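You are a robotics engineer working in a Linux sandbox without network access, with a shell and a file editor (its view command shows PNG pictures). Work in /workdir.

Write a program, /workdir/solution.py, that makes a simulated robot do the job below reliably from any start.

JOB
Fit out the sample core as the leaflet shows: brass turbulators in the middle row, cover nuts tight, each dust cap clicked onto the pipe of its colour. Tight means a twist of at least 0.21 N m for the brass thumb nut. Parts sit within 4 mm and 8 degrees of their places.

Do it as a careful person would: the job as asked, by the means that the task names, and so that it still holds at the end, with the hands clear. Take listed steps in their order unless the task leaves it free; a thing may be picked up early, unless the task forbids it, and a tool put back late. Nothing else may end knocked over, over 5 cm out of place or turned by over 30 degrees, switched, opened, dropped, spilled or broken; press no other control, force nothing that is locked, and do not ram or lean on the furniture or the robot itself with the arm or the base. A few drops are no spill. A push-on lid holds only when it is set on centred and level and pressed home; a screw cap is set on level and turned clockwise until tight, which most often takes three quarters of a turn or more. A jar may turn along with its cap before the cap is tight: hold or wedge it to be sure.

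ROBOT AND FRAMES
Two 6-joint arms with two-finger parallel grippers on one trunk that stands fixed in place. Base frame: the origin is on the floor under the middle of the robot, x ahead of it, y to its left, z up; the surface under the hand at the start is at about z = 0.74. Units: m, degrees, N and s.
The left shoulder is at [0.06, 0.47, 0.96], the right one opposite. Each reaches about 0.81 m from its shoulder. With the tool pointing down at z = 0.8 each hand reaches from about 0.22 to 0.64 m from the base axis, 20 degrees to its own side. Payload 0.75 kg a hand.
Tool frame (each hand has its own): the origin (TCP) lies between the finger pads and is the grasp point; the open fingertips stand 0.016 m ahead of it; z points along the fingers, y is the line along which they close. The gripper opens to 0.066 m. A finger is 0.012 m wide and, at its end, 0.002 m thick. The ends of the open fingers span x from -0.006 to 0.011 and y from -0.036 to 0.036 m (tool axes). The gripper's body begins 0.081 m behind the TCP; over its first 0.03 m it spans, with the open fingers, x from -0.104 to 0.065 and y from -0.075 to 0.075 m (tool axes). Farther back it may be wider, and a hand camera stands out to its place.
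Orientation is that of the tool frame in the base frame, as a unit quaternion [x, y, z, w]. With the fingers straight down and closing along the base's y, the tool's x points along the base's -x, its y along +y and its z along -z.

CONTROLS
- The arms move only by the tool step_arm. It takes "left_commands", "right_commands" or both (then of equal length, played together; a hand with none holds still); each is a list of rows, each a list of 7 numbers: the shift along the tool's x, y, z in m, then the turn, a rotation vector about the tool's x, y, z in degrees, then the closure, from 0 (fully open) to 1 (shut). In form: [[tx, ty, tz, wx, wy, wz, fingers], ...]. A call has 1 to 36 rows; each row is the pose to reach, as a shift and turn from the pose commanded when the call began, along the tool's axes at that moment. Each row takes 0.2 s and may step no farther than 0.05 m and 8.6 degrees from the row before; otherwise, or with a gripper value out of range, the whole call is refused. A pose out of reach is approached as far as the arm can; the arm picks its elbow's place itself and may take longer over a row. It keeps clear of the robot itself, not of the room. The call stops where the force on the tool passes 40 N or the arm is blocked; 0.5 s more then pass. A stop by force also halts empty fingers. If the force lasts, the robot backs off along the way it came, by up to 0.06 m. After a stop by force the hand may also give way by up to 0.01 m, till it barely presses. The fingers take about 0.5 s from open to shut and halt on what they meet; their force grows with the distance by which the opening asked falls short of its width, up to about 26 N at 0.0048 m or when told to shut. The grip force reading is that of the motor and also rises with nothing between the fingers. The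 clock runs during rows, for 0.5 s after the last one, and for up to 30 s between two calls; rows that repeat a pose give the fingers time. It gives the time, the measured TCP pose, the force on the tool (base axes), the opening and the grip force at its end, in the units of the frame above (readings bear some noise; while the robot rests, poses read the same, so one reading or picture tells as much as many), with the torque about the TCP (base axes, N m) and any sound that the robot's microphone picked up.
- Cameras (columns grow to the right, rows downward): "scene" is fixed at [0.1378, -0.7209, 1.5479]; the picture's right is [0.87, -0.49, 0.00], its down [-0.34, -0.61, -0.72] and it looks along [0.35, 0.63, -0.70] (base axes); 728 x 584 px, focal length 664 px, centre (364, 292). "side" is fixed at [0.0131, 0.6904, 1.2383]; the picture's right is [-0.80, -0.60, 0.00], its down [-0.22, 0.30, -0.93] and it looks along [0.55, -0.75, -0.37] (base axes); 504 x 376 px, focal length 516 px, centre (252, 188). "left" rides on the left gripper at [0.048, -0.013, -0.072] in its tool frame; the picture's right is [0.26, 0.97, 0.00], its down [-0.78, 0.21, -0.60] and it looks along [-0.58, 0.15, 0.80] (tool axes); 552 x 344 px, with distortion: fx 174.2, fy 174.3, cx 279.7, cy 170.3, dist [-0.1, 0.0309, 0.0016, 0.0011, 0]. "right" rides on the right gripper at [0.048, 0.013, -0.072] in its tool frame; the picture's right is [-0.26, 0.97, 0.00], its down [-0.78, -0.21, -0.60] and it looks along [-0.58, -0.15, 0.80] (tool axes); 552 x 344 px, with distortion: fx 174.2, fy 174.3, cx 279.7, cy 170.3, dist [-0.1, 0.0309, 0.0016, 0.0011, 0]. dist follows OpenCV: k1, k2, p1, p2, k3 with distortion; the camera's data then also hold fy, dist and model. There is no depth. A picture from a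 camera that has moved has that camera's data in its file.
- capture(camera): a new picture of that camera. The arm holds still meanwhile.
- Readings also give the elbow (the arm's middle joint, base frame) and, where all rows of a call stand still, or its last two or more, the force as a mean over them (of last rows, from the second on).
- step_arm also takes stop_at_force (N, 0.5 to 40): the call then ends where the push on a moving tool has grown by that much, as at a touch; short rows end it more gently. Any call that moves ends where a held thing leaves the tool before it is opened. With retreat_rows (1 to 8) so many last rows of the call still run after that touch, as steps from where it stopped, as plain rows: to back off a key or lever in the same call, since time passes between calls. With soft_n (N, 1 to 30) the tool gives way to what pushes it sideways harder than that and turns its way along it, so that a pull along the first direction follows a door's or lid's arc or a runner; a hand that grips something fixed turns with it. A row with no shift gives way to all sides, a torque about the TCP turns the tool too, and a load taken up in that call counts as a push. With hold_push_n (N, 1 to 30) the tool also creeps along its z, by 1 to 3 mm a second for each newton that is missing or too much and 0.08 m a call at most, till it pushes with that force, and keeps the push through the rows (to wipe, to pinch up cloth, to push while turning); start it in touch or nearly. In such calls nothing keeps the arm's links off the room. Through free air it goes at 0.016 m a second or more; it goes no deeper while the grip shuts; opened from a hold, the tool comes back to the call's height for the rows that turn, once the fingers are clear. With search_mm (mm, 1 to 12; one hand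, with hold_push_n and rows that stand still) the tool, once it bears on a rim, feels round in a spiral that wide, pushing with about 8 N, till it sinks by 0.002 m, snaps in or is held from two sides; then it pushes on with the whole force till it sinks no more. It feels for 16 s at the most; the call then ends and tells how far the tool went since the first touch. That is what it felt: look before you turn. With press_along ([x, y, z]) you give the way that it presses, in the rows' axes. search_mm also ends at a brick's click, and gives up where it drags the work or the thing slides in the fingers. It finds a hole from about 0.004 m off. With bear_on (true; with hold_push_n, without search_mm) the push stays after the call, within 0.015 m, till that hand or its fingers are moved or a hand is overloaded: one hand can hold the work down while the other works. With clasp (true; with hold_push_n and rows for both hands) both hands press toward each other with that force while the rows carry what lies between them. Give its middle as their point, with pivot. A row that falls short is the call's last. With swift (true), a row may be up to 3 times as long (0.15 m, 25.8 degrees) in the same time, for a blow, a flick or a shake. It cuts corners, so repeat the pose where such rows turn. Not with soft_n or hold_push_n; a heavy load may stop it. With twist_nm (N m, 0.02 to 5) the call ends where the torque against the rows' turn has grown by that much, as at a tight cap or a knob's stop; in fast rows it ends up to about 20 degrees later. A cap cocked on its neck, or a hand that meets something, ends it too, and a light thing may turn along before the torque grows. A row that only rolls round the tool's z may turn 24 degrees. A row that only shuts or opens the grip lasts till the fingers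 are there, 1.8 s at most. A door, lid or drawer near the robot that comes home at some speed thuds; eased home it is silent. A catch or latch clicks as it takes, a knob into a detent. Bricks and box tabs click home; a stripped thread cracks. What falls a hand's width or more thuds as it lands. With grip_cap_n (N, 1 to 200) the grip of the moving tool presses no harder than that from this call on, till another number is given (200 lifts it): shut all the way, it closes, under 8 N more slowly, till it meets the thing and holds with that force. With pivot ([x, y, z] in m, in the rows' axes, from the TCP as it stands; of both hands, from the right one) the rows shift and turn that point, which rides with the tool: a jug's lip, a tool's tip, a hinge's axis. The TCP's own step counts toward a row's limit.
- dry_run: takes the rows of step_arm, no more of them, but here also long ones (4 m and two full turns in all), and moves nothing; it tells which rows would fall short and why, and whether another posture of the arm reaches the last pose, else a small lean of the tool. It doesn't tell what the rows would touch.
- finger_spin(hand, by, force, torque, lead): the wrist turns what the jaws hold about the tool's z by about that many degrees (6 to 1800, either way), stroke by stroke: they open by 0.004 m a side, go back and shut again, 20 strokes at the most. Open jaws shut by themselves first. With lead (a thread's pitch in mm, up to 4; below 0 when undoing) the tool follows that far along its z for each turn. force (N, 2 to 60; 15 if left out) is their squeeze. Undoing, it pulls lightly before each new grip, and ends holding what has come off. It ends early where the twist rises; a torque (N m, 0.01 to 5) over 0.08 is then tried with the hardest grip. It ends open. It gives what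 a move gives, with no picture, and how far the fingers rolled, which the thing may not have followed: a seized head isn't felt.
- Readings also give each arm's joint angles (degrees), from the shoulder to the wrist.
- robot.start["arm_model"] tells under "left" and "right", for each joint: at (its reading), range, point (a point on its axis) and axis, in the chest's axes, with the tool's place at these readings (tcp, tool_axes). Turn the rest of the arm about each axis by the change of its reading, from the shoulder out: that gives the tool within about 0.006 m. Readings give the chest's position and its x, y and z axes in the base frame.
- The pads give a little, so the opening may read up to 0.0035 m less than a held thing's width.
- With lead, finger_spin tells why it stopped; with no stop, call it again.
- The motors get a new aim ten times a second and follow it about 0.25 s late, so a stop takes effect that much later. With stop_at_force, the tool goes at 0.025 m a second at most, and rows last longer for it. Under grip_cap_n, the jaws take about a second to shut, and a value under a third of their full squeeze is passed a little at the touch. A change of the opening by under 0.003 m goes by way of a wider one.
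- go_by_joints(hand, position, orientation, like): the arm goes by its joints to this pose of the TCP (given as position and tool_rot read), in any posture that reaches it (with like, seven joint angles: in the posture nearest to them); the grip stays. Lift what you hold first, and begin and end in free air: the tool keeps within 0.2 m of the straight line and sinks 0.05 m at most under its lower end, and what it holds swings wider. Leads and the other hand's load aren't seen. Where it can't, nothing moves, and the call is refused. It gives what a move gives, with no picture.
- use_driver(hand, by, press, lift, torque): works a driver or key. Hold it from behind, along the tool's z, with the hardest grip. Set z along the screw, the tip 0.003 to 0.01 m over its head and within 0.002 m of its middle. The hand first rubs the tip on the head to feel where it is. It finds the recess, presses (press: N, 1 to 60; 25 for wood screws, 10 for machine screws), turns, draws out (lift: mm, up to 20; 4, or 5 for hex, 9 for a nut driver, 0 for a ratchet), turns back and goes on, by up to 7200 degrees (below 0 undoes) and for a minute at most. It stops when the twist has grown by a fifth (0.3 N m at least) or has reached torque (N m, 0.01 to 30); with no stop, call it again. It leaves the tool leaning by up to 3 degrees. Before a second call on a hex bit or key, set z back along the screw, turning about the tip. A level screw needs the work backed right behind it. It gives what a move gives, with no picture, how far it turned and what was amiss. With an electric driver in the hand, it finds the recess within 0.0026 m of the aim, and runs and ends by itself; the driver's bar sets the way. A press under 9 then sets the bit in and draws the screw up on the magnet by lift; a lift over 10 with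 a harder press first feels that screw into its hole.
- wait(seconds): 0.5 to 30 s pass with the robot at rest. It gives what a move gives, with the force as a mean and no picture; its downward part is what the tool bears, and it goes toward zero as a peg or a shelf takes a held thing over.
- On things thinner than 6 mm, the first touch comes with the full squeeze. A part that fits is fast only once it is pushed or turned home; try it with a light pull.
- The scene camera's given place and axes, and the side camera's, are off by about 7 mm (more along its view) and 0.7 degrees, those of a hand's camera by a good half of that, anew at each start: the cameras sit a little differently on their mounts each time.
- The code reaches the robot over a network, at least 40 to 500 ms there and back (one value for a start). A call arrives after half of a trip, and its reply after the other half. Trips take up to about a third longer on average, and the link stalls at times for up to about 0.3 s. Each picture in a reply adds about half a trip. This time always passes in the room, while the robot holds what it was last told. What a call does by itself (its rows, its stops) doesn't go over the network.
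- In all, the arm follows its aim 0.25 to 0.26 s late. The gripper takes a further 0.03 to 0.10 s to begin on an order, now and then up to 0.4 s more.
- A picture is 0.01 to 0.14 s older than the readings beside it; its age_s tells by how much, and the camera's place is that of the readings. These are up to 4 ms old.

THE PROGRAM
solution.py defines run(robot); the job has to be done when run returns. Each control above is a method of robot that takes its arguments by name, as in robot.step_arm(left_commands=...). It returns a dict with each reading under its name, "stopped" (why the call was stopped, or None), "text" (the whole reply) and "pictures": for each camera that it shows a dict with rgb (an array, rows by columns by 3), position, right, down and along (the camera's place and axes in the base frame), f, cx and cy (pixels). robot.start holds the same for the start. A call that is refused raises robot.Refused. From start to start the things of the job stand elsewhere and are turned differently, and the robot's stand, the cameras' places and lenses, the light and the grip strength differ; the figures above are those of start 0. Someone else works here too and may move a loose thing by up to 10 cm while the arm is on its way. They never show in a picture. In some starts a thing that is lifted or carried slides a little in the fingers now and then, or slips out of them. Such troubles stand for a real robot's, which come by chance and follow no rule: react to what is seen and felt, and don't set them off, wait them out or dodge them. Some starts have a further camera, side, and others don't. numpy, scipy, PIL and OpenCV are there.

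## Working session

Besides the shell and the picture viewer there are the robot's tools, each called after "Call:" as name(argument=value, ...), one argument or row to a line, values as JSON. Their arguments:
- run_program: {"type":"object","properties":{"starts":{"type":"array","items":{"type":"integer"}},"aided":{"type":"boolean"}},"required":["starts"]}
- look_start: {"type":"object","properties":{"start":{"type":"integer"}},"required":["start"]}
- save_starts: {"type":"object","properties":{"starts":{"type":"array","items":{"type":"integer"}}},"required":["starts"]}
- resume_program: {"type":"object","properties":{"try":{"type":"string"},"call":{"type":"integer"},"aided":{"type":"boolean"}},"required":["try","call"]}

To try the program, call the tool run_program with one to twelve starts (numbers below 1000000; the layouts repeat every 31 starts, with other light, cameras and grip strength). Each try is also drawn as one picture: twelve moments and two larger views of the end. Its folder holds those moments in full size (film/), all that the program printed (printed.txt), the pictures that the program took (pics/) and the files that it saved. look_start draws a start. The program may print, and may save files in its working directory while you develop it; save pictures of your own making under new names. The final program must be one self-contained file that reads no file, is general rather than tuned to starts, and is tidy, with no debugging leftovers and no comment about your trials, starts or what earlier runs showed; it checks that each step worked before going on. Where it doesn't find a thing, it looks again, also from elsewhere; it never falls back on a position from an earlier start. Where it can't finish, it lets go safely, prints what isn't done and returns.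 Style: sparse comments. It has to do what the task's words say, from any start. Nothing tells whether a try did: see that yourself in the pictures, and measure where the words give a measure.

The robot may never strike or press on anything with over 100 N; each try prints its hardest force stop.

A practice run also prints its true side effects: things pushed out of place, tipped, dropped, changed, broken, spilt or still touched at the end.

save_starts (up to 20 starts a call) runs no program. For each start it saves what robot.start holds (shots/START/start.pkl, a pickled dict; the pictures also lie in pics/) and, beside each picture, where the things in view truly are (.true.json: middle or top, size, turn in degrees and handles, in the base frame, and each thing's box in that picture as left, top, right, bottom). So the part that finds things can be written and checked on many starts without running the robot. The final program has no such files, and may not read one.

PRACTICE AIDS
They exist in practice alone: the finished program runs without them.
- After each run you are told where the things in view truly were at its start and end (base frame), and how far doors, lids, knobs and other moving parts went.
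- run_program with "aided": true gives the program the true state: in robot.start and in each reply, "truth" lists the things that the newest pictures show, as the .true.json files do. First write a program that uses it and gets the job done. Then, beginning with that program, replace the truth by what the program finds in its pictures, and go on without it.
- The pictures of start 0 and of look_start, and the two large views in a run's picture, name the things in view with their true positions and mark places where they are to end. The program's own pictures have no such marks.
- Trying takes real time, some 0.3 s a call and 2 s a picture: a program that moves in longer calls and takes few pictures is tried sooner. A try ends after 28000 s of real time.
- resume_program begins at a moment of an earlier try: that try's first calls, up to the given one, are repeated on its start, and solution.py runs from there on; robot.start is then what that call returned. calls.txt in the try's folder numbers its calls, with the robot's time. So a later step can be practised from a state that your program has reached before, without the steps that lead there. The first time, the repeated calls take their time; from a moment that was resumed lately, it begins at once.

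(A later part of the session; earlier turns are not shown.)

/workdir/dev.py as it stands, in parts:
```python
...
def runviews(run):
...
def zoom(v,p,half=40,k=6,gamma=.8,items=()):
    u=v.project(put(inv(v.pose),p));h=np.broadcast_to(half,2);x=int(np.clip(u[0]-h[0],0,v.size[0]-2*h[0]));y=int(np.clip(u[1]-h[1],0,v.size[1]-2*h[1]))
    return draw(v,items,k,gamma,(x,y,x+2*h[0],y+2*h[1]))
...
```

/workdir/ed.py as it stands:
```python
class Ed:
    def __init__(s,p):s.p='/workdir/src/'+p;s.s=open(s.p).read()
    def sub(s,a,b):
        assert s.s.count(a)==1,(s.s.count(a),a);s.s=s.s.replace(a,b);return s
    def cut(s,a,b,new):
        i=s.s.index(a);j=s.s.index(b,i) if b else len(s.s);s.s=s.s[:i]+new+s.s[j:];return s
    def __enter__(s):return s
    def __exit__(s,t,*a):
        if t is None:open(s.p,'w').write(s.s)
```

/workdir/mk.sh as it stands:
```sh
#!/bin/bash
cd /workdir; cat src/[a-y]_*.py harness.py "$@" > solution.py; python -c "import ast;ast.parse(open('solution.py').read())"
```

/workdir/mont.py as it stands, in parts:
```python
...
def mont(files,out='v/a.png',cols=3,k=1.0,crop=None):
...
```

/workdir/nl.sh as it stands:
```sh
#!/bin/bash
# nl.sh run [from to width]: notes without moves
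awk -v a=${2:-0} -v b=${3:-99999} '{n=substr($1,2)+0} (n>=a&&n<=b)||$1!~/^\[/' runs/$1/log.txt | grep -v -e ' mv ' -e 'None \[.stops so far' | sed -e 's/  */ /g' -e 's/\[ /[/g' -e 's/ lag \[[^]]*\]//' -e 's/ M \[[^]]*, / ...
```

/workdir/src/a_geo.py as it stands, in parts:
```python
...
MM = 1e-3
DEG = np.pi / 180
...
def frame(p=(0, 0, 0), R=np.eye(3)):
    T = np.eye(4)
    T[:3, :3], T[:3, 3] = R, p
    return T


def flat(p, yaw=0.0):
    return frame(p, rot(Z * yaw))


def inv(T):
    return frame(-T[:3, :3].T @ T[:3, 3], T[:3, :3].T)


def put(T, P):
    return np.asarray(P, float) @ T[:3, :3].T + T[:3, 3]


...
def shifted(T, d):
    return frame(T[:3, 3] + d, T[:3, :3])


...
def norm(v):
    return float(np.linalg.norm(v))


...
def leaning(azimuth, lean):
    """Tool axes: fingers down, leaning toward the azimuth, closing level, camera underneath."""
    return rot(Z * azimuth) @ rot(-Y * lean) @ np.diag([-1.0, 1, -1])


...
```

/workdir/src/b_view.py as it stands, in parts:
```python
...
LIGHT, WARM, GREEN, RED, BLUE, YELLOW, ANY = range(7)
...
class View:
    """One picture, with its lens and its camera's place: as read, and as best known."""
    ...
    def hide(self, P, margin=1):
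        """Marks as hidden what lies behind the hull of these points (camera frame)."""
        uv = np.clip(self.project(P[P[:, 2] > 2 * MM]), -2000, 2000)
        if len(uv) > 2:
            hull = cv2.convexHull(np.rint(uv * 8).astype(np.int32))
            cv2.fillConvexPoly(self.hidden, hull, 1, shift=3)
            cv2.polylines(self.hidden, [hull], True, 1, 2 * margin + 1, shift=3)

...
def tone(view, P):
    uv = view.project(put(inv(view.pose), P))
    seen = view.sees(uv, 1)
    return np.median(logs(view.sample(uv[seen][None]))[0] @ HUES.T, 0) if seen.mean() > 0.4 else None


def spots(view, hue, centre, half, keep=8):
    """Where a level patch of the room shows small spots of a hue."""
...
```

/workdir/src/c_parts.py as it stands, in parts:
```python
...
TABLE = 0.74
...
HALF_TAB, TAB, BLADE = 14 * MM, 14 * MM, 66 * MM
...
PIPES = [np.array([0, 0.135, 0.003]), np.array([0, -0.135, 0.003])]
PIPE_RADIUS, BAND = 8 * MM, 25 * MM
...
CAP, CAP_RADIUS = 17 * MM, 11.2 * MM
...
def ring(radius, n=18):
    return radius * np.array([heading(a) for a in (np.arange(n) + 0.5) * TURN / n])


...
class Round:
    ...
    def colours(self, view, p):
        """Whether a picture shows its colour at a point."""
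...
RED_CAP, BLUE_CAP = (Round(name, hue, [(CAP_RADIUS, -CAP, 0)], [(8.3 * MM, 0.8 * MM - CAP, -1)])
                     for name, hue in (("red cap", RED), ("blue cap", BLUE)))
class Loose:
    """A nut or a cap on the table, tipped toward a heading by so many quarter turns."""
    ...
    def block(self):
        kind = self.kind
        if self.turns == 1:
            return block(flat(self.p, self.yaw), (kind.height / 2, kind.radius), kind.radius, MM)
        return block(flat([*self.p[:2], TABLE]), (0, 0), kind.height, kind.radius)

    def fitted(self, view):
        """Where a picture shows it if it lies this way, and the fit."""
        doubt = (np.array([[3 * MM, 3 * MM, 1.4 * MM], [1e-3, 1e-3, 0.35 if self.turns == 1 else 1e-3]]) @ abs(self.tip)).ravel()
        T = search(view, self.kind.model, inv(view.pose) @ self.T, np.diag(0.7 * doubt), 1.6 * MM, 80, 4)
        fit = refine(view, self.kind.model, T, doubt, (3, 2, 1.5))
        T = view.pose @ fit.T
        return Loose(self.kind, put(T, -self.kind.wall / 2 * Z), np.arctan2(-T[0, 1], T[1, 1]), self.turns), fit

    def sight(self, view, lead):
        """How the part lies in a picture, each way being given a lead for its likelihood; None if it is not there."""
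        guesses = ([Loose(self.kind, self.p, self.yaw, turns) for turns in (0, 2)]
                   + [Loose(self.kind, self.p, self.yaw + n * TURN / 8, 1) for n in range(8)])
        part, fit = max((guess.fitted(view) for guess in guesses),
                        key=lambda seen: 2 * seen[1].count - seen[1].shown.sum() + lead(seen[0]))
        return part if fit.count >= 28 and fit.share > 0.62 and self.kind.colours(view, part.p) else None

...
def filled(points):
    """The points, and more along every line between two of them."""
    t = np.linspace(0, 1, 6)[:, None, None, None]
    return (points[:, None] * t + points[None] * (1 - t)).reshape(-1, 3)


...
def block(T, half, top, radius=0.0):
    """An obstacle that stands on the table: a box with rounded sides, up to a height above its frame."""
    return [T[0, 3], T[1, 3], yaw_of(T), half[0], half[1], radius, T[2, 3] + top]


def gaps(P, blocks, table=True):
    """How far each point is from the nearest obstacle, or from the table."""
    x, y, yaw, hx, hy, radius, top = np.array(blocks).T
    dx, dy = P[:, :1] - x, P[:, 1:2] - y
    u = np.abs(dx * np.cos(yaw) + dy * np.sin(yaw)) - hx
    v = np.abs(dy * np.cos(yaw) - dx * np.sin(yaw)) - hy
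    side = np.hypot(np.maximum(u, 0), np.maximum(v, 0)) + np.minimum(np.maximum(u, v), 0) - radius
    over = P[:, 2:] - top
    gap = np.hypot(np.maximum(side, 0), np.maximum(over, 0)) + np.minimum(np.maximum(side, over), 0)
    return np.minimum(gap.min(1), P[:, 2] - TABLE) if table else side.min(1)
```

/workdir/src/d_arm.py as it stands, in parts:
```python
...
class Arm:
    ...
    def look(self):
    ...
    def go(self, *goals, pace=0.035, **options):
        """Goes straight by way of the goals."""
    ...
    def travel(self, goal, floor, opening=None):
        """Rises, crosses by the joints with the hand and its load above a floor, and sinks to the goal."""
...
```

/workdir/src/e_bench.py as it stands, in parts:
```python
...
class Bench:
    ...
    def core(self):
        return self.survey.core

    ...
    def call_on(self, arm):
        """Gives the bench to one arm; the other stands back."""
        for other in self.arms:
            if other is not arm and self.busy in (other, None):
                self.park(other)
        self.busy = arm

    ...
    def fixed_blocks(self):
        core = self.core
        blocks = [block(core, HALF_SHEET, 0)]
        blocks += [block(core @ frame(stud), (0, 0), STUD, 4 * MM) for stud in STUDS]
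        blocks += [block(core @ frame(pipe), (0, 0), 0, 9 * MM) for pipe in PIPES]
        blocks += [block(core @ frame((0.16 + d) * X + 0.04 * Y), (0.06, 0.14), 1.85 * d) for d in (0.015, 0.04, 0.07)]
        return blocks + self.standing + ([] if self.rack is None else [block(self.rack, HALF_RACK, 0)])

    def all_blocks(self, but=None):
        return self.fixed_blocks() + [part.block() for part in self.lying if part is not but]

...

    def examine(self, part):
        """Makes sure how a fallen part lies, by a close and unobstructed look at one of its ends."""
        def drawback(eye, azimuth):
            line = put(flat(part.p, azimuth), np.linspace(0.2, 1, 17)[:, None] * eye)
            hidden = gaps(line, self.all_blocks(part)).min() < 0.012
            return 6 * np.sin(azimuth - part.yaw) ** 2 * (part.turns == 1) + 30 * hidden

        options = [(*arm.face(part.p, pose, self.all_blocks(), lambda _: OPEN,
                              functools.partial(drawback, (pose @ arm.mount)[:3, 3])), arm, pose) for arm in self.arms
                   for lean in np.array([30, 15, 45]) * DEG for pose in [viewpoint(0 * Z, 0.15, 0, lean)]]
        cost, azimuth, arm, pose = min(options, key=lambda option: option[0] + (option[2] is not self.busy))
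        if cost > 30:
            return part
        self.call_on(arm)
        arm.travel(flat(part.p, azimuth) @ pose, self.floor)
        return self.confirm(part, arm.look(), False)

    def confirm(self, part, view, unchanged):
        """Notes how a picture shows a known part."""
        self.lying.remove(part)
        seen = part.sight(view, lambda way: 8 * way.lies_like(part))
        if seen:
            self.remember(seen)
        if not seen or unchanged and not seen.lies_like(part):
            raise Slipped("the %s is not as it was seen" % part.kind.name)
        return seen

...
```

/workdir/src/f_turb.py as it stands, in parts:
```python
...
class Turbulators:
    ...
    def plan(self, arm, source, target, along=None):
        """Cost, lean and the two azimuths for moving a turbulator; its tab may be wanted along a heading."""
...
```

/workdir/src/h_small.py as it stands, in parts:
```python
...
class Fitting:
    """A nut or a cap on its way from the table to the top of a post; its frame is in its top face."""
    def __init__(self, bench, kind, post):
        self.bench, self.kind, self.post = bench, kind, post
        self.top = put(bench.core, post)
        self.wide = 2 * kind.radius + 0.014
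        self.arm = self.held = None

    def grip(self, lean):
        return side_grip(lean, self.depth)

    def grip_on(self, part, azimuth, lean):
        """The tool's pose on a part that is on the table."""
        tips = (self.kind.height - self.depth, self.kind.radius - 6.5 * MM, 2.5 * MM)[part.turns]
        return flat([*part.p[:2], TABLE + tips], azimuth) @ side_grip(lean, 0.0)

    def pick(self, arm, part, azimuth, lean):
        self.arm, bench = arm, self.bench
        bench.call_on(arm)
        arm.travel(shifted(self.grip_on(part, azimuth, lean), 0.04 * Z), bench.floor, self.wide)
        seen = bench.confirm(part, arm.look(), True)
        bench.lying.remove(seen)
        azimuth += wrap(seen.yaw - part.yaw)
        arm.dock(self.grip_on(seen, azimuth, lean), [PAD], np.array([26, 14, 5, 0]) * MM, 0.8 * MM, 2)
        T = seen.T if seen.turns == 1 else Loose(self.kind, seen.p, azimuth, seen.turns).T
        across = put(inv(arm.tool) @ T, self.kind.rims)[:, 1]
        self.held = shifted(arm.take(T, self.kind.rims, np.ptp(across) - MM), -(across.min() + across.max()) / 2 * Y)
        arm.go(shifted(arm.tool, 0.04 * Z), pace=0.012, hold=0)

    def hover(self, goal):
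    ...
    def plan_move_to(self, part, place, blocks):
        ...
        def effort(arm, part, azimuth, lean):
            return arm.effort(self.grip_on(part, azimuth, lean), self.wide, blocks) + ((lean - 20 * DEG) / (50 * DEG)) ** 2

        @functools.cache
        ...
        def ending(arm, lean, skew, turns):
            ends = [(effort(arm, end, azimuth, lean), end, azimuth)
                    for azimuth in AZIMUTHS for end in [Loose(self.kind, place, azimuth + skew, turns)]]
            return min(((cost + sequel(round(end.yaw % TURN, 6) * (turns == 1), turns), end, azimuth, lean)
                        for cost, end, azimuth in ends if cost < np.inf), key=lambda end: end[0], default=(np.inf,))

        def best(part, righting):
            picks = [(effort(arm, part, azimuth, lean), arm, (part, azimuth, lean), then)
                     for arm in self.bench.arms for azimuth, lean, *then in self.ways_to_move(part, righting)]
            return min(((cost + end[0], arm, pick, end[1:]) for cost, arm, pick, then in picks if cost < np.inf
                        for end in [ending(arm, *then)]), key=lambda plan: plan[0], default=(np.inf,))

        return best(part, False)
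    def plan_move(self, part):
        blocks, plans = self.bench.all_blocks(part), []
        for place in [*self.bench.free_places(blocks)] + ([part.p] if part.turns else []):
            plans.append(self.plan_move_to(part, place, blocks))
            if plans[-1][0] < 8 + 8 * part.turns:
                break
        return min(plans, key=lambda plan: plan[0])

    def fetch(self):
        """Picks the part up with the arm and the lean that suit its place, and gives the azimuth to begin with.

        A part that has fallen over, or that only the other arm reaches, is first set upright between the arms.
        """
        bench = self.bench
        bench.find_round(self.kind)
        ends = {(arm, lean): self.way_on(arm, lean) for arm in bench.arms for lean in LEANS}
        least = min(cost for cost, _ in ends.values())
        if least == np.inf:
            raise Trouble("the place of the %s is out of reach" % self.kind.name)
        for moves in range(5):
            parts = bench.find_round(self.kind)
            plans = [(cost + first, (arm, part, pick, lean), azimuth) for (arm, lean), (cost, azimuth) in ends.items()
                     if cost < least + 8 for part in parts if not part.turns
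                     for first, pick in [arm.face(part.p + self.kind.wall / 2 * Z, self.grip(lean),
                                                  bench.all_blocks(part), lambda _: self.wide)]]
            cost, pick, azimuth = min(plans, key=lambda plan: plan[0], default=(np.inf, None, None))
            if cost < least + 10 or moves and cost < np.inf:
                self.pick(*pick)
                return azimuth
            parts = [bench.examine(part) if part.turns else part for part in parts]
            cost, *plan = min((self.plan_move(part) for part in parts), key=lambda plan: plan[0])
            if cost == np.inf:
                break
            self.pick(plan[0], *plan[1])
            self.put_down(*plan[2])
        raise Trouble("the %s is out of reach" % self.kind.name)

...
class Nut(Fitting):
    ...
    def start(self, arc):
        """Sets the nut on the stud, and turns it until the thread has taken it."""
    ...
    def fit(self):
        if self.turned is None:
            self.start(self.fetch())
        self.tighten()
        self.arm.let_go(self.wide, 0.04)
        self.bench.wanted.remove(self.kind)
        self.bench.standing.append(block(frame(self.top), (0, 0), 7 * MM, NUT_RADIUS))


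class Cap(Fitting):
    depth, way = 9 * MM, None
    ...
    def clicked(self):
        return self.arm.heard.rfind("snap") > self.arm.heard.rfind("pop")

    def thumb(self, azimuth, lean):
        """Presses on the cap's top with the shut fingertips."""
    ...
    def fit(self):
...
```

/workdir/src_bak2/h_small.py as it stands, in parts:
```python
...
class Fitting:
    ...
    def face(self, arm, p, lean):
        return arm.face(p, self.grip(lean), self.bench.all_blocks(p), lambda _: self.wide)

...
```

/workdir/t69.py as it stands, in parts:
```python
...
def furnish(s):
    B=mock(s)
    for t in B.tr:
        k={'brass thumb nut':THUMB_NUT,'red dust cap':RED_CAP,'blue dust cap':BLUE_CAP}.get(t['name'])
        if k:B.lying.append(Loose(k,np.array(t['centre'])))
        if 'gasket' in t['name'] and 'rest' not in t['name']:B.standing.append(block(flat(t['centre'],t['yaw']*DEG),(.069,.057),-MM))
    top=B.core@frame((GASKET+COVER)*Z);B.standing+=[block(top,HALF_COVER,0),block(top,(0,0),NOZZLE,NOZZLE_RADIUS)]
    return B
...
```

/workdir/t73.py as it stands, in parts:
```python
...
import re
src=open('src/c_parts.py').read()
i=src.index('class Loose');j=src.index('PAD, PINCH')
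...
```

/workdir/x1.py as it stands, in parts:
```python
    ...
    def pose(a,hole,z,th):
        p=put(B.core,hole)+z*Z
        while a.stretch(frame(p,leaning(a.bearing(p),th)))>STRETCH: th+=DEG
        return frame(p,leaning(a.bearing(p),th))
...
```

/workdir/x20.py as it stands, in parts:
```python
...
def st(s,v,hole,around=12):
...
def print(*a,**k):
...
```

View /workdir/v/a.png

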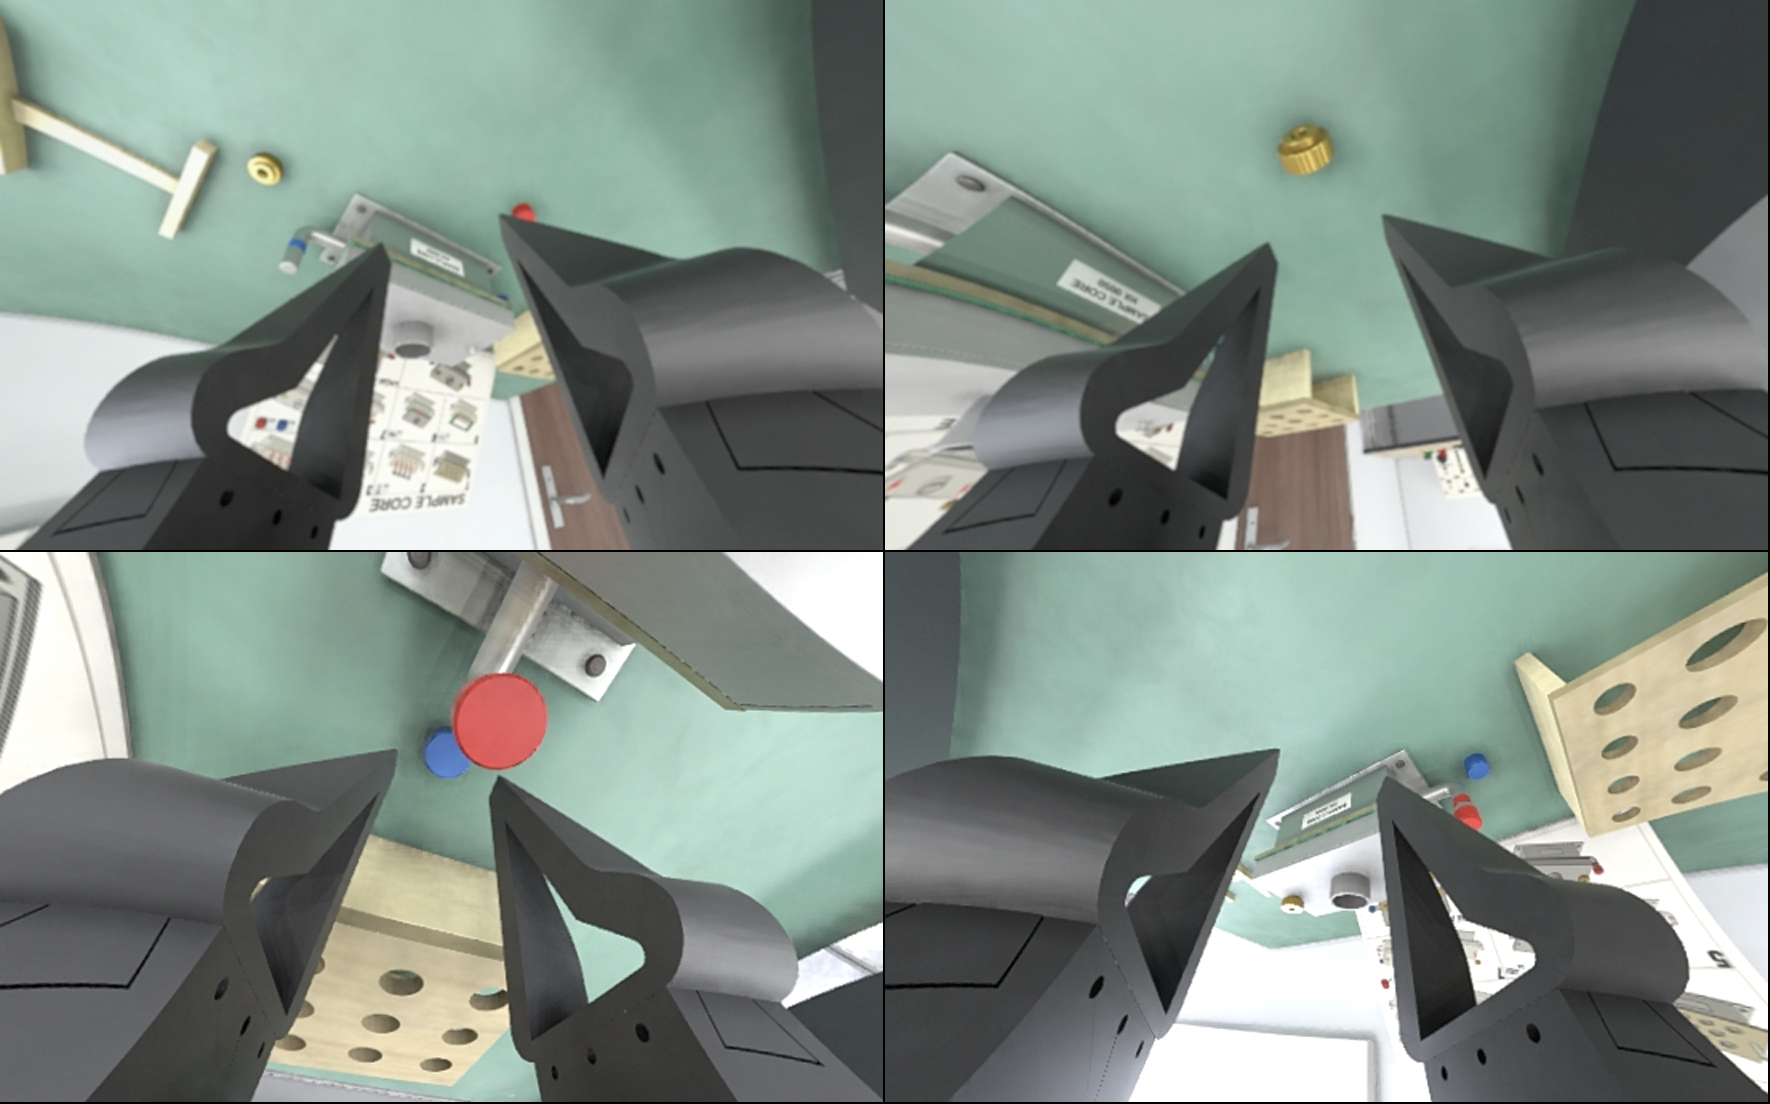

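```bash
cd /workdir; python - <<'E'
import pickle
S=pickle.load(open('spots.pkl','rb'));print(type(S),len(S));print(list(S.items())[:2] if isinstance(S,dict) else S[:2])
E
grep -l spots.pkl t*.py; ls shots | wc -l; ls shots/25/pics
```

```text
<class 'list'> 611
[(0, 'right', 'nut', 0.007775815211709461, array([ 0.3746226 , -0.03259654]), np.float32(0.55645734), 52, 0.8387096774193549, 0.22417213696040839, array([-0.02504158,  0.61606383, -0.41002125,  0.41002125, -0.7152025 ,
        0.7976192 ], dtype=float32), array([-0.7524051 ,  0.4300657 , -0.17611702,  0.17611702, -0.7155243 ,
        0.7514883 ], dtype=float32)), (0, 'right', 'nut', 0.053126069932657456, array([ 0.32387994, -0.04079937]), np.float32(0.5520841), 21, 0.3387096774193548, 0.3077245397361109, array([-0.20591909,  0.9689627 , -0.981256  ,  0.981256  , -0.4578391 ,
        0.6539406 ], dtype=float32), array([-0.94617486,  0.78726315, -0.75470096,  0.75470096, -0.45875594,
        0.60969615], dtype=float32))]
t38.py
31
000_left.json
000_left.png
000_left.true.json
000_right.json
000_right.png
000_right.true.json
000_scene.json
000_scene.png
000_scene.true.json
000_side.json
000_side.png
000_side.true.json
```

```bash
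cd /workdir; cat > t75.py <<'E'
from t69 import *
out={}
for s in range(31):
    B=furnish(s);st=start(s);found=[]
    for cam in('scene','side','left','right'):
        if cam not in st['pictures']:continue
        v=View(st['pictures'][cam])
        for p in spots(v,BLUE,np.array([.45,-.08,TABLE+.008]),(.25,.42)):
            if BLUE_CAP.colours(v,p) and gaps(p[None],B.fixed_blocks()[:1],False)[0]>0:
                own=tone(v,p+ring(4*MM));found.append((cam,p[:2],own[BLUE]))
    bl=[t['centre'] for t in B.tr if 'blue' in t['name']]
    print(s,B.core[:2,3]*1e3,[(c,np.round(p*1e3).astype(int).tolist()) for c,p,b in found],bl,'room',[round(1e3*gaps(q.p[None],B.fixed_blocks(),False)[0]) for q in B.lying])
E
python t75.py
```

```text
0 [540. -66.] [('scene', [424, 92]), ('side', [430, 104]), ('left', [452, 88]), ('right', [414, 110])] [] room [101, 153, 156]
1 [590.  34.] [('scene', [482, 150]), ('side', [478, 144]), ('left', [468, 126])] [] room [92, 54, 141]
2 [536. -76.] [('scene', [324, -116]), ('side', [326, -112]), ('right', [320, -126])] [] room [105, 66, 80]
3 [536. -32.] [('scene', [356, -132]), ('side', [348, -156]), ('left', [358, -140]), ('right', [340, -152])] [] room [111, 52, 68]
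4 [634.  26.] [('scene', [450, -14]), ('side', [454, -20]), ('left', [462, 14]), ('right', [442, 8])] [] room [55, 184, 55]
5 [528. -18.] [('scene', [376, 64]), ('side', [386, 60]), ('left', [374, 50]), ('right', [376, 62])] [] room [64, 44, 186]
6 [532. -70.] [('scene', [446, 76]), ('side', [406, 86]), ('left', [404, 72]), ('right', [426, 80])] [] room [199, 83, 131]
7 [550. -44.] [('scene', [432, 106]), ('scene', [566, -154]), ('side', [430, 108]), ('left', [436, 100]), ('right', [414, 54])] [] room [97, 119, 88]
8 [592. -50.] [('scene', [482, 28]), ('side', [476, 4])] [] room [115, 47, 62]
9 [548. -62.] [('scene', [442, 50]), ('side', [442, 56]), ('side', [436, 40]), ('left', [424, 36]), ('right', [452, 50])] [] room [113, 67, 34]
10 [594.  14.] [('scene', [434, -18]), ('side', [416, -34]), ('left', [580, -220]), ('left', [390, -48]), ('right', [414, -14])] [] room [41, 115, 37]
11 [536.  30.] [('side', [448, 176]), ('left', [466, 176])] [] room [63, 61, 82]
12 [540.  22.] [('scene', [406, 126]), ('left', [426, 140]), ('right', [408, 164])] [] room [66, 108, 109]
13 [530. -76.] [('scene', [390, -4]), ('side', [392, 0]), ('left', [392, 12]), ('right', [382, 10])] [] room [103, 36, 85]
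14 [542. -70.] [('scene', [458, 52]), ('left', [454, 62])] [] room [10, 139, 62]
15 [580.  -6.] [('scene', [432, 28]), ('scene', [598, -108]), ('side', [430, 36]), ('left', [444, 44]), ('right', [440, 26])] [] room [40, 144, 54]
16 [538. -64.] [('side', [444, 44]), ('left', [444, 36]), ('right', [456, 54])] [] room [93, 74, 57]
17 [542.  34.] [('scene', [340, 90]), ('side', [346, 68]), ('side', [350, 84]), ('left', [332, 68]), ('right', [350, 70])] [] room [47, 52, 95]
18 [544.  44.] [('scene', [360, -26]), ('side', [358, -28]), ('side', [362, -12]), ('left', [342, -66]), ('left', [554, -184]), ('right', [342, -12])] [] room [100, 38, 53]
19 [534. -48.] [('scene', [390, 54]), ('scene', [388, 38]), ('side', [374, 10]), ('left', [408, 18]), ('right', [414, 6])] [] room [31, 126, 23]
20 [530.  42.] [('scene', [412, 150]), ('side', [418, 144]), ('left', [428, 136]), ('right', [416, 134])] [] room [89, 60, 26]
21 [574. -20.] [('scene', [410, -94]), ('scene', [592, -122]), ('side', [408, -86]), ('left', [430, -84]), ('right', [410, -94])] [] room [26, 30, 31]
22 [532. -26.] [('scene', [390, 70]), ('side', [396, 92]), ('left', [364, 66]), ('right', [390, 74])] [] room [176, 93, 69]
23 [534. -66.] [('scene', [426, 86]), ('side', [424, 72]), ('left', [414, 74])] [] room [73, 56, 63]
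24 [ 524. -142.] [('scene', [376, -48]), ('scene', [548, -246]), ('side', [398, 20]), ('side', [606, -124]), ('left', [392, -50]), ('right', [392, -20])] [] room [4, 28, 125]
25 [530. -20.] [('scene', [532, 130]), ('left', [526, 140])] [] room [176, 37, 71]
26 [540.  42.] [('scene', [374, 50]), ('side', [372, 24]), ('left', [358, 24]), ('right', [392, 40])] [] room [55, 72, 107]
27 [532. -72.] [('side', [440, -154]), ('left', [412, -144]), ('right', [462, -144])] [] room [36, 88, 92]
28 [516. -62.] [('scene', [350, -80]), ('side', [382, -84]), ('left', [374, -78]), ('right', [398, -100])] [] room [134, 24, 111]
29 [546. -22.] [('scene', [498, 120]), ('left', [474, 126])] [] room [84, 27, 141]
30 [586. -58.] [('scene', [436, 30]), ('scene', [608, -170]), ('side', [422, 44]), ('left', [416, 18]), ('right', [426, 20])] [] room [50, 64, 60]
```

```bash
cd /workdir; python - <<'E'
from ed import Ed
with Ed('c_parts.py') as e:
    e.sub('''def gaps(P, blocks, table=True):''','''def corners(obstacle):
    x, y, yaw, hx, hy, radius, top = obstacle
    return put(flat([x, y, 0], yaw), np.vstack([ring(radius, 8) + (i * hx, j * hy, z)
                                                for i in (-1, 1) for j in (-1, 1) for z in (TABLE, top)]))


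def gaps(P, blocks, table=True):''')
    e.sub('''    def fitted(self, view):''','''    def veiled(self, eye, blocks):
        """How much of it the obstacles hide from an eye."""
        P = self.p + ring(self.kind.radius, 10)
        lines = P + np.linspace(0, 1, 20)[:, None, None] * (eye - P)
        return np.mean(gaps(lines.reshape(-1, 3), blocks).reshape(20, -1).min(0) < 2 * MM)

    def fitted(self, view):''')
    e.sub("fit.count >= 28 and fit.share > 0.62","fit.count >= 20 and fit.share > 0.62")
with Ed('e_bench.py') as e:
    e.cut("        def drawback(eye, azimuth):","        options = [(*arm.face(part.p, pose","""        def drawback(eye, azimuth):
            veiled = part.veiled(put(flat(part.p, azimuth), eye), self.all_blocks(part))
            return 6 * np.sin(azimuth - part.yaw) ** 2 * (part.turns == 1) + 50 * veiled

""")
    e.sub('"""Makes sure how a fallen part lies, by a close and unobstructed look at one of its ends."""','"""Makes sure how a part lies, by a close and unobstructed look at one of its ends."""')
    e.sub("def examine(self, part):","def examine(self, part, unchanged=False):")
    e.sub("return self.confirm(part, arm.look(), False)","return self.confirm(part, arm.look(), unchanged)")
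    e.sub('''        self.lying.remove(part)
        seen =''','''        self.lying.remove(part)
        for obstacle in self.all_blocks():
            if part.veiled(view.pose[:3, 3], [obstacle]):
                view.hide(put(inv(view.pose), filled(corners(obstacle))), 2)
        seen =''')
    e.sub('''        blocks += [block(core @ frame(pipe), (0, 0), 0, 9 * MM) for pipe in PIPES]
''','''        blocks += [block(core @ frame(pipe), (0, 0), 0, 9 * MM) for pipe in PIPES]
        blocks += [block(core, (0, PIPES[0][1]), -0.04, PIPE_RADIUS)]
''')
with Ed('h_small.py') as e:
    e.sub("        self.arm = self.held = None\n","        self.arm = self.held = None\n        self.misses = []\n")
    e.cut("    def pick(self, arm, part, azimuth, lean):","        bench.lying.remove(seen)",'''    def veiled(self, arm, part, azimuth, lean):
        """How much of a part is hidden from the hand that waits over it."""
        eye = (self.grip_on(part, azimuth, lean) @ arm.mount)[:3, 3] + 0.04 * Z
        return part.veiled(eye, self.bench.all_blocks(part))

    def drawback(self, arm, part, lean, azimuth):
        """What speaks against a grip: a poor view, or its likeness to one that has failed."""
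        unlike = np.array([norm(leaning(azimuth, lean) - R) for R in self.misses])
        return 12 * self.veiled(arm, part, azimuth, lean) ** 2 + 3 * np.exp(-(unlike / 0.6) ** 2).sum()

    def pick(self, arm, part, azimuth, lean):
        self.arm, bench = arm, self.bench
        self.misses.append(leaning(azimuth, lean))
        seen = self.veiled(arm, part, azimuth, lean) > 0.55 and bench.examine(part, True)
        bench.call_on(arm)
        arm.travel(shifted(self.grip_on(part, azimuth, lean), 0.04 * Z), bench.floor, self.wide)
        seen = seen or bench.confirm(part, arm.look(), True)
''')
    e.sub("        arm.go(shifted(arm.tool, 0.04 * Z), pace=0.012, hold=0)\n","        self.misses.pop()\n        arm.go(shifted(arm.tool, 0.04 * Z), pace=0.012, hold=0)\n")
    e.sub('''            return arm.effort(self.grip_on(part, azimuth, lean), self.wide, blocks) + ((lean - 20 * DEG) / (50 * DEG)) ** 2
''','''            return arm.effort(self.grip_on(part, azimuth, lean), self.wide, blocks) + ((lean - 20 * DEG) / (50 * DEG)) ** 2
''')
    e.sub('''            return min(((cost + end[0], arm, pick, end[1:]) for cost, arm, pick, then in picks if cost < np.inf
                        for end in [ending(arm, *then)]), key=lambda plan: plan[0], default=(np.inf,))
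''','''            return min(((cost + end[0] + (0 if righting else self.drawback(arm, part, pick[2], pick[1])), arm, pick, end[1:])
                        for cost, arm, pick, then in picks if cost < np.inf for end in [ending(arm, *then)]),
                       key=lambda plan: plan[0], default=(np.inf,))
''')
    e.sub('''                     for first, pick in [arm.face(part.p + self.kind.wall / 2 * Z, self.grip(lean),
                                                  bench.all_blocks(part), lambda _: self.wide)]]''','''                     for first, pick in [arm.face(part.p + self.kind.wall / 2 * Z, self.grip(lean), bench.all_blocks(part),
                                                  lambda _: self.wide, functools.partial(self.drawback, arm, part, lean))]]''')
    e.sub('''            self.bench.wanted.remove(self.kind)
        if not self.clicked():
            self.thumb(*self.way)
''','''            self.bench.wanted.remove(self.kind)
            self.bench.standing.append(block(frame(self.top), (0, 0), CAP - 12 * MM, CAP_RADIUS))
        if not self.clicked():
            self.thumb(*self.way)
''')
E
cat > t76.py <<'E'
from t69 import *
L,V=runviews('039_start25');B=furnish(25);B.survey.core=L['core'];B.lying=[Loose(BLUE_CAP,np.array([.530,.134,0]))]
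B.standing.append(block(frame(put(B.core,PIPES[0])),(0,0),5*MM,CAP_RADIUS))
for a in B.arms:a.mount=L['arms'][a.side]['mount']
part=B.lying[0];ims=[]
for v in V:
    if v.n in(713,725,737):
        B.lying=[part];print(part.veiled(v.pose[:3,3],B.all_blocks(part)))
        try:s=B.confirm(part,v,True);print(s.p,s.turns)
        except Trouble as e:print(e)
        p,f=part.fitted(v);print(p.p,f.count,f.share,BLUE_CAP.colours(v,p.p))
        v.rgb=v.rgb.copy();v.rgb[v.hidden>0]//=2
        ims.append(zoom(v,part.p,50,4,items=[(BLUE_CAP.model,f.T)]))
mont(ims)
F=Fitting(B,BLUE_CAP,PIPES[1]);F.depth=9*MM;B.lying=[part];t0=time.time();p=F.plan_move(part);print(p[0],p[1].side,np.array(p[2][1:])/DEG,F.veiled(p[1],*p[2]),time.time()-t0)
E
python t76.py
```

```text
0.3
[0.53 0.13 0.75] 0
[0.53 0.13 0.75] 24 0.7741935483870968 True
0.3
[0.53 0.13 0.75] 0
[0.53 0.13 0.75] 23 0.7419354838709677 True
0.3
[0.53 0.13 0.75] 0
[0.53 0.13 0.75] 24 0.7741935483870968 True
1.4603112828350622 left [270.   9.] 0.0 0.3140556812286377
```

View /workdir/v/a.png

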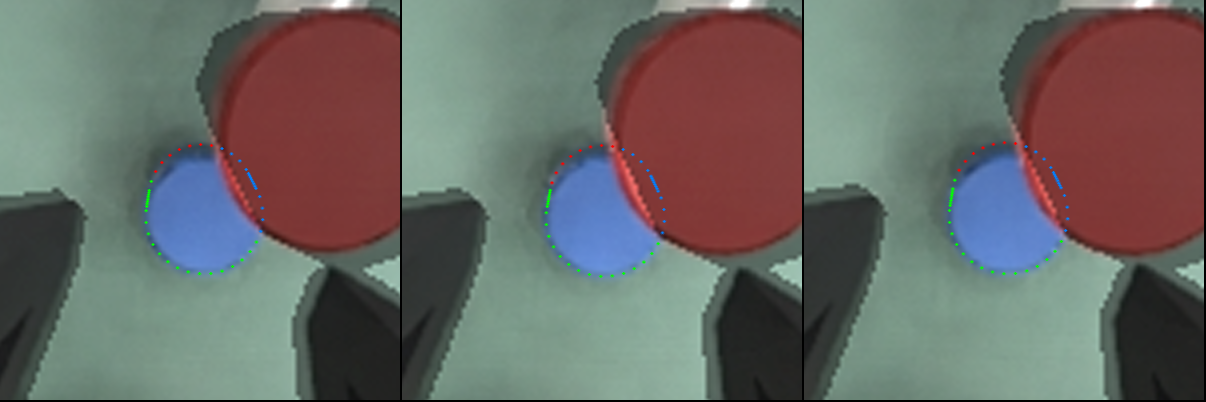

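```bash
cd /workdir; cat > sm.sh <<'E'
#!/bin/bash
# summary of a run: troubles, picks, finishing times, weak signs
for d in "$@"; do echo "== $d"; f=runs/$d/log.txt
grep -E "TROUBLE|PICK|PUT|DONE (Gasket|Cover|Nut|Cap)|Traceback|Error|heard" $f | grep -v "NOTE" | sed -E 's/ +/ /g' | cut -c1-130
echo "blade min $(grep BLADE $f | grep -oE ' 0\.[0-9]{2} op' | sort | head -2 | tr -d '\n') n=$(grep -c BLADE $f) moves=$(grep -c 'MOVE' $f) tabs $(grep TAB $f | awk '{print $NF}' | sort | head -3 | tr '\n' ' ') inhand=$(grep -c INHAND $f) first=$(grep -c 'NOTE first' $f) slip=$(grep -c 'NOTE slip' $f)"
done
E
chmod +x sm.sh; ./sm.sh 039_start0 039_start30 039_start8; ./nl.sh 039_start8 0 900 150 | grep "stroke" | head -24
```

```text
== 039_start0
[316] DONE Gasket t 565.1 []
[330] TROUBLE Slipped('a part slipped from the right hand')
[372] DONE Cover t 653.9 []
[372] PICK thumb nut right [375.04 -36.88 749.75] t0 yaw -0 lean 6 az 54
[506] DONE Nut t 992.9 []
[506] PICK thumb nut right [ 281.76 -316.05 749.75] t0 yaw 0 lean 39 az 115
[697] DONE Nut t 1425.3 []
[699] PICK red cap left [319.49 -40.75 748.5 ] t0 yaw -0 lean 24 az -63
[726] >> step_arm None ['heard: snap']
[731] DONE Cap t 1475.4 []
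[733] PICK blue cap right [428.1 99.42 748.5 ] t0 yaw 0 lean 39 az 47
[761] >> step_arm None ['heard: snap']
[766] DONE Cap t 1526.9 []
blade min  0.70 op 0.81 op n=12 moves=12 tabs 0.67 0.77 0.82  inhand=12 first=2 slip=4
== 039_start30
[385] DONE Gasket t 799.4 []
[389] TROUBLE Slipped('the cover has moved')
[429] DONE Cover t 874.9 []
[429] PICK thumb nut right [ 477.28 -103.58 749.75] t0 yaw -0 lean 33 az 16
[566] DONE Nut t 1275.7 []
[566] PICK thumb nut right [ 492.28 -237.64 749.75] t0 yaw -0 lean 18 az 0
[575] PUT [290. -40. 749.75] t0 yaw 0 lean 18 az 0
[584] PICK thumb nut left [290. -40. 749.75] t0 yaw 0 lean 51 az -91
[596] TROUBLE Slipped('a part slipped from the left hand')
[603] PICK thumb nut right [273.33 -5.77 745.25] t2 yaw -0 lean -36 az 280
[615] PUT [290. -40. 753.8] t1 yaw 80 lean 54 az 80
[627] PICK thumb nut left [292.08 -37.54 753.8 ] t1 yaw 80 lean -36 az 80
[636] PUT [290. -40. 749.75] t0 yaw -130 lean 54 az 230
[646] PICK thumb nut left [290. -40. 749.75] t0 yaw 230 lean 51 az -91
[840] DONE Nut t 1932.2 []
[842] PICK red cap left [466.85 -40.35 748.5 ] t0 yaw -0 lean 33 az -51
[871] >> step_arm None ['heard: snap']
[876] DONE Cap t 1988.8 []
[878] PICK blue cap right [426.84 31.2 748.5 ] t0 yaw -0 lean 21 az 54
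[908] >> step_arm None ['heard: snap']
[913] DONE Cap t 2048.1 []
blade min  0.68 op 0.70 op n=15 moves=15 tabs 0.72 0.74 0.78  inhand=16 first=2 slip=5
== 039_start8
[366] DONE Gasket t 704.8 []
[403] DONE Cover t 754.6 []
[403] PICK thumb nut right [ 556.25 -234.53 749.75] t0 yaw 0 lean 24 az 30
[540] DONE Nut t 1110.3 []
[540] PICK thumb nut left [ 409.37 -114.07 749.75] t0 yaw -0 lean 51 az -34
[713] DONE Nut t 1556.8 []
[715] PICK red cap left [462.29 -81.36 748.5 ] t0 yaw -0 lean 39 az -59
[741] >> step_arm None ['heard: snap']
[746] DONE Cap t 1597.4 []
[748] PICK blue cap right [474.88 1.8 748.5 ] t0 yaw -0 lean 24 az 39
[776] >> step_arm None ['heard: snap']
[781] DONE Cap t 1645.7 []
blade min  0.70 op 0.72 op n=15 moves=15 tabs 0.77 0.82 0.85  inhand=10 first=2 slip=3
[491] NOTE stroke 2111 132 False 0.15 [1.56 -1.18 -6.62] op 26.8 Fo [-14. -11. 0.] Mz [0.1] [([585, -155, 848], 0.0, 0)]
[496] NOTE stroke 2242 131 False 0.15 [2.59 -1.97 -7.07] op 26.7 Fo [-10. -11. 0.] Mz [0.25] [([585, -155, 847], -63.0, 0)]
[501] NOTE stroke 2276 33 False 0.50 [0.58 2.65 -7.96] op 27.0 Fo [8. 5. -4.] Mz [0.21] [([585, -155, 847], -63.0, 0)]
[506] NOTE stroke 2309 33 False 0.50 [1.11 2.7 -7.77] op 27.0 Fo [10. 5. -1.] Mz [0.25] [([585, -155, 847], -63.0, 0)]
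[511] NOTE stroke 2342 33 False 0.50 [2.36 3.05 -7.19] op 26.6 Fo [12. 6. -1.] Mz [0.11] [([585, -155, 847], -64.0, 0)]
[516] NOTE stroke 2375 33 False 0.50 [0.83 3.27 -7.55] op 26.8 Fo [13. 7. -1.] Mz [0.24] [([585, -155, 847], -64.0, 0)]
[521] NOTE stroke 2409 33 False 0.50 [1.18 2.64 -7.06] op 26.8 Fo [9. 5. -1.] Mz [0.25] [([585, -155, 847], -64.0, 0)]
[526] NOTE stroke 2442 34 False 0.50 [2.42 2.94 -7.92] op 26.5 Fo [12. 7. -1.] Mz [0.1] [([585, -155, 847], -65.0, 0)]
[531] NOTE stroke 2475 33 False 0.23 [1.04 3.44 -7.67] op 26.7 Fo [10. 6. -1.] Mz [0.39] [([585, -155, 847], -65.0, 0)]
[537] NOTE stroke 2495 20 True 0.23 [0.39 3.11 -7.03] op 26.5 Fo [3. 2. -4.] Mz [0.11] [([585, -155, 847], -65.0, 0)]
[582] NOTE stroke 341 5 True 0.15 [1.12 0.26 0.27] op 26.4 Fo [-2. 5. -2.] Mz [0.06] [([585, 15, 854], 11.0, 0)]
[663] NOTE stroke 2023 84 False 0.15 [-1.5 0.45 -5.01] op 26.4 Fo [-15. 8. 2.] Mz [0.15] [([585, 15, 848], 24.0, 0)]
[668] NOTE stroke 2106 84 False 0.15 [-1.42 -0.93 -4.04] op 26.9 Fo [-13. 7. 2.] Mz [0.22] [([585, 15, 847], -16.0, 0)]
[674] NOTE stroke 2108 2 True 0.15 [0.64 0.13 -4.38] op 26.4 Fo [-2. 3. -2.] Mz [0.14] [([585, 15, 847], -16.0, 0)]
[679] NOTE stroke 2142 34 False 0.50 [-0.02 -0.44 -4.88] op 26.3 Fo [6. -6. -2.] Mz [0.27] [([585, 15, 847], -16.0, 0)]
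[684] NOTE stroke 2176 34 False 0.50 [-0.46 -0.29 -4.83] op 27.0 Fo [8. -6. -4.] Mz [0.22] [([585, 15, 847], -17.0, 0)]
[689] NOTE stroke 2209 33 False 0.50 [-0.55 -0.58 -5.15] op 26.9 Fo [-8. 3. 3.] Mz [0.21] [([585, 15, 847], -17.0, 0)]
[694] NOTE stroke 2243 34 False 0.50 [0.03 -0.3 -5.86] op 26.6 Fo [7. -8. -3.] Mz [0.29] [([585, 15, 847], -18.0, 0)]
[699] NOTE stroke 2276 34 False 0.50 [-1.57 0.71 -6.65] op 26.8 Fo [6. -6. -5.] Mz [0.05] [([585, 15, 847], -18.0, 0)]
[704] NOTE stroke 2310 33 False 0.50 [-1. -0.25 -5.14] op 26.8 Fo [-7. 3. 2.] Mz [0.23] [([585, 15, 847], -18.0, 0)]
[710] NOTE stroke 2315 6 True 0.23 [0.14 -0.17 -6.26] op 26.4 Fo [3. -2. 0.] Mz [0.33] [([585, 15, 847], -18.0, 0)]
```

```bash
cd /workdir; cp -r src src_bak3; ./mk.sh x12.py x20.py
```

```text
(no output)
```

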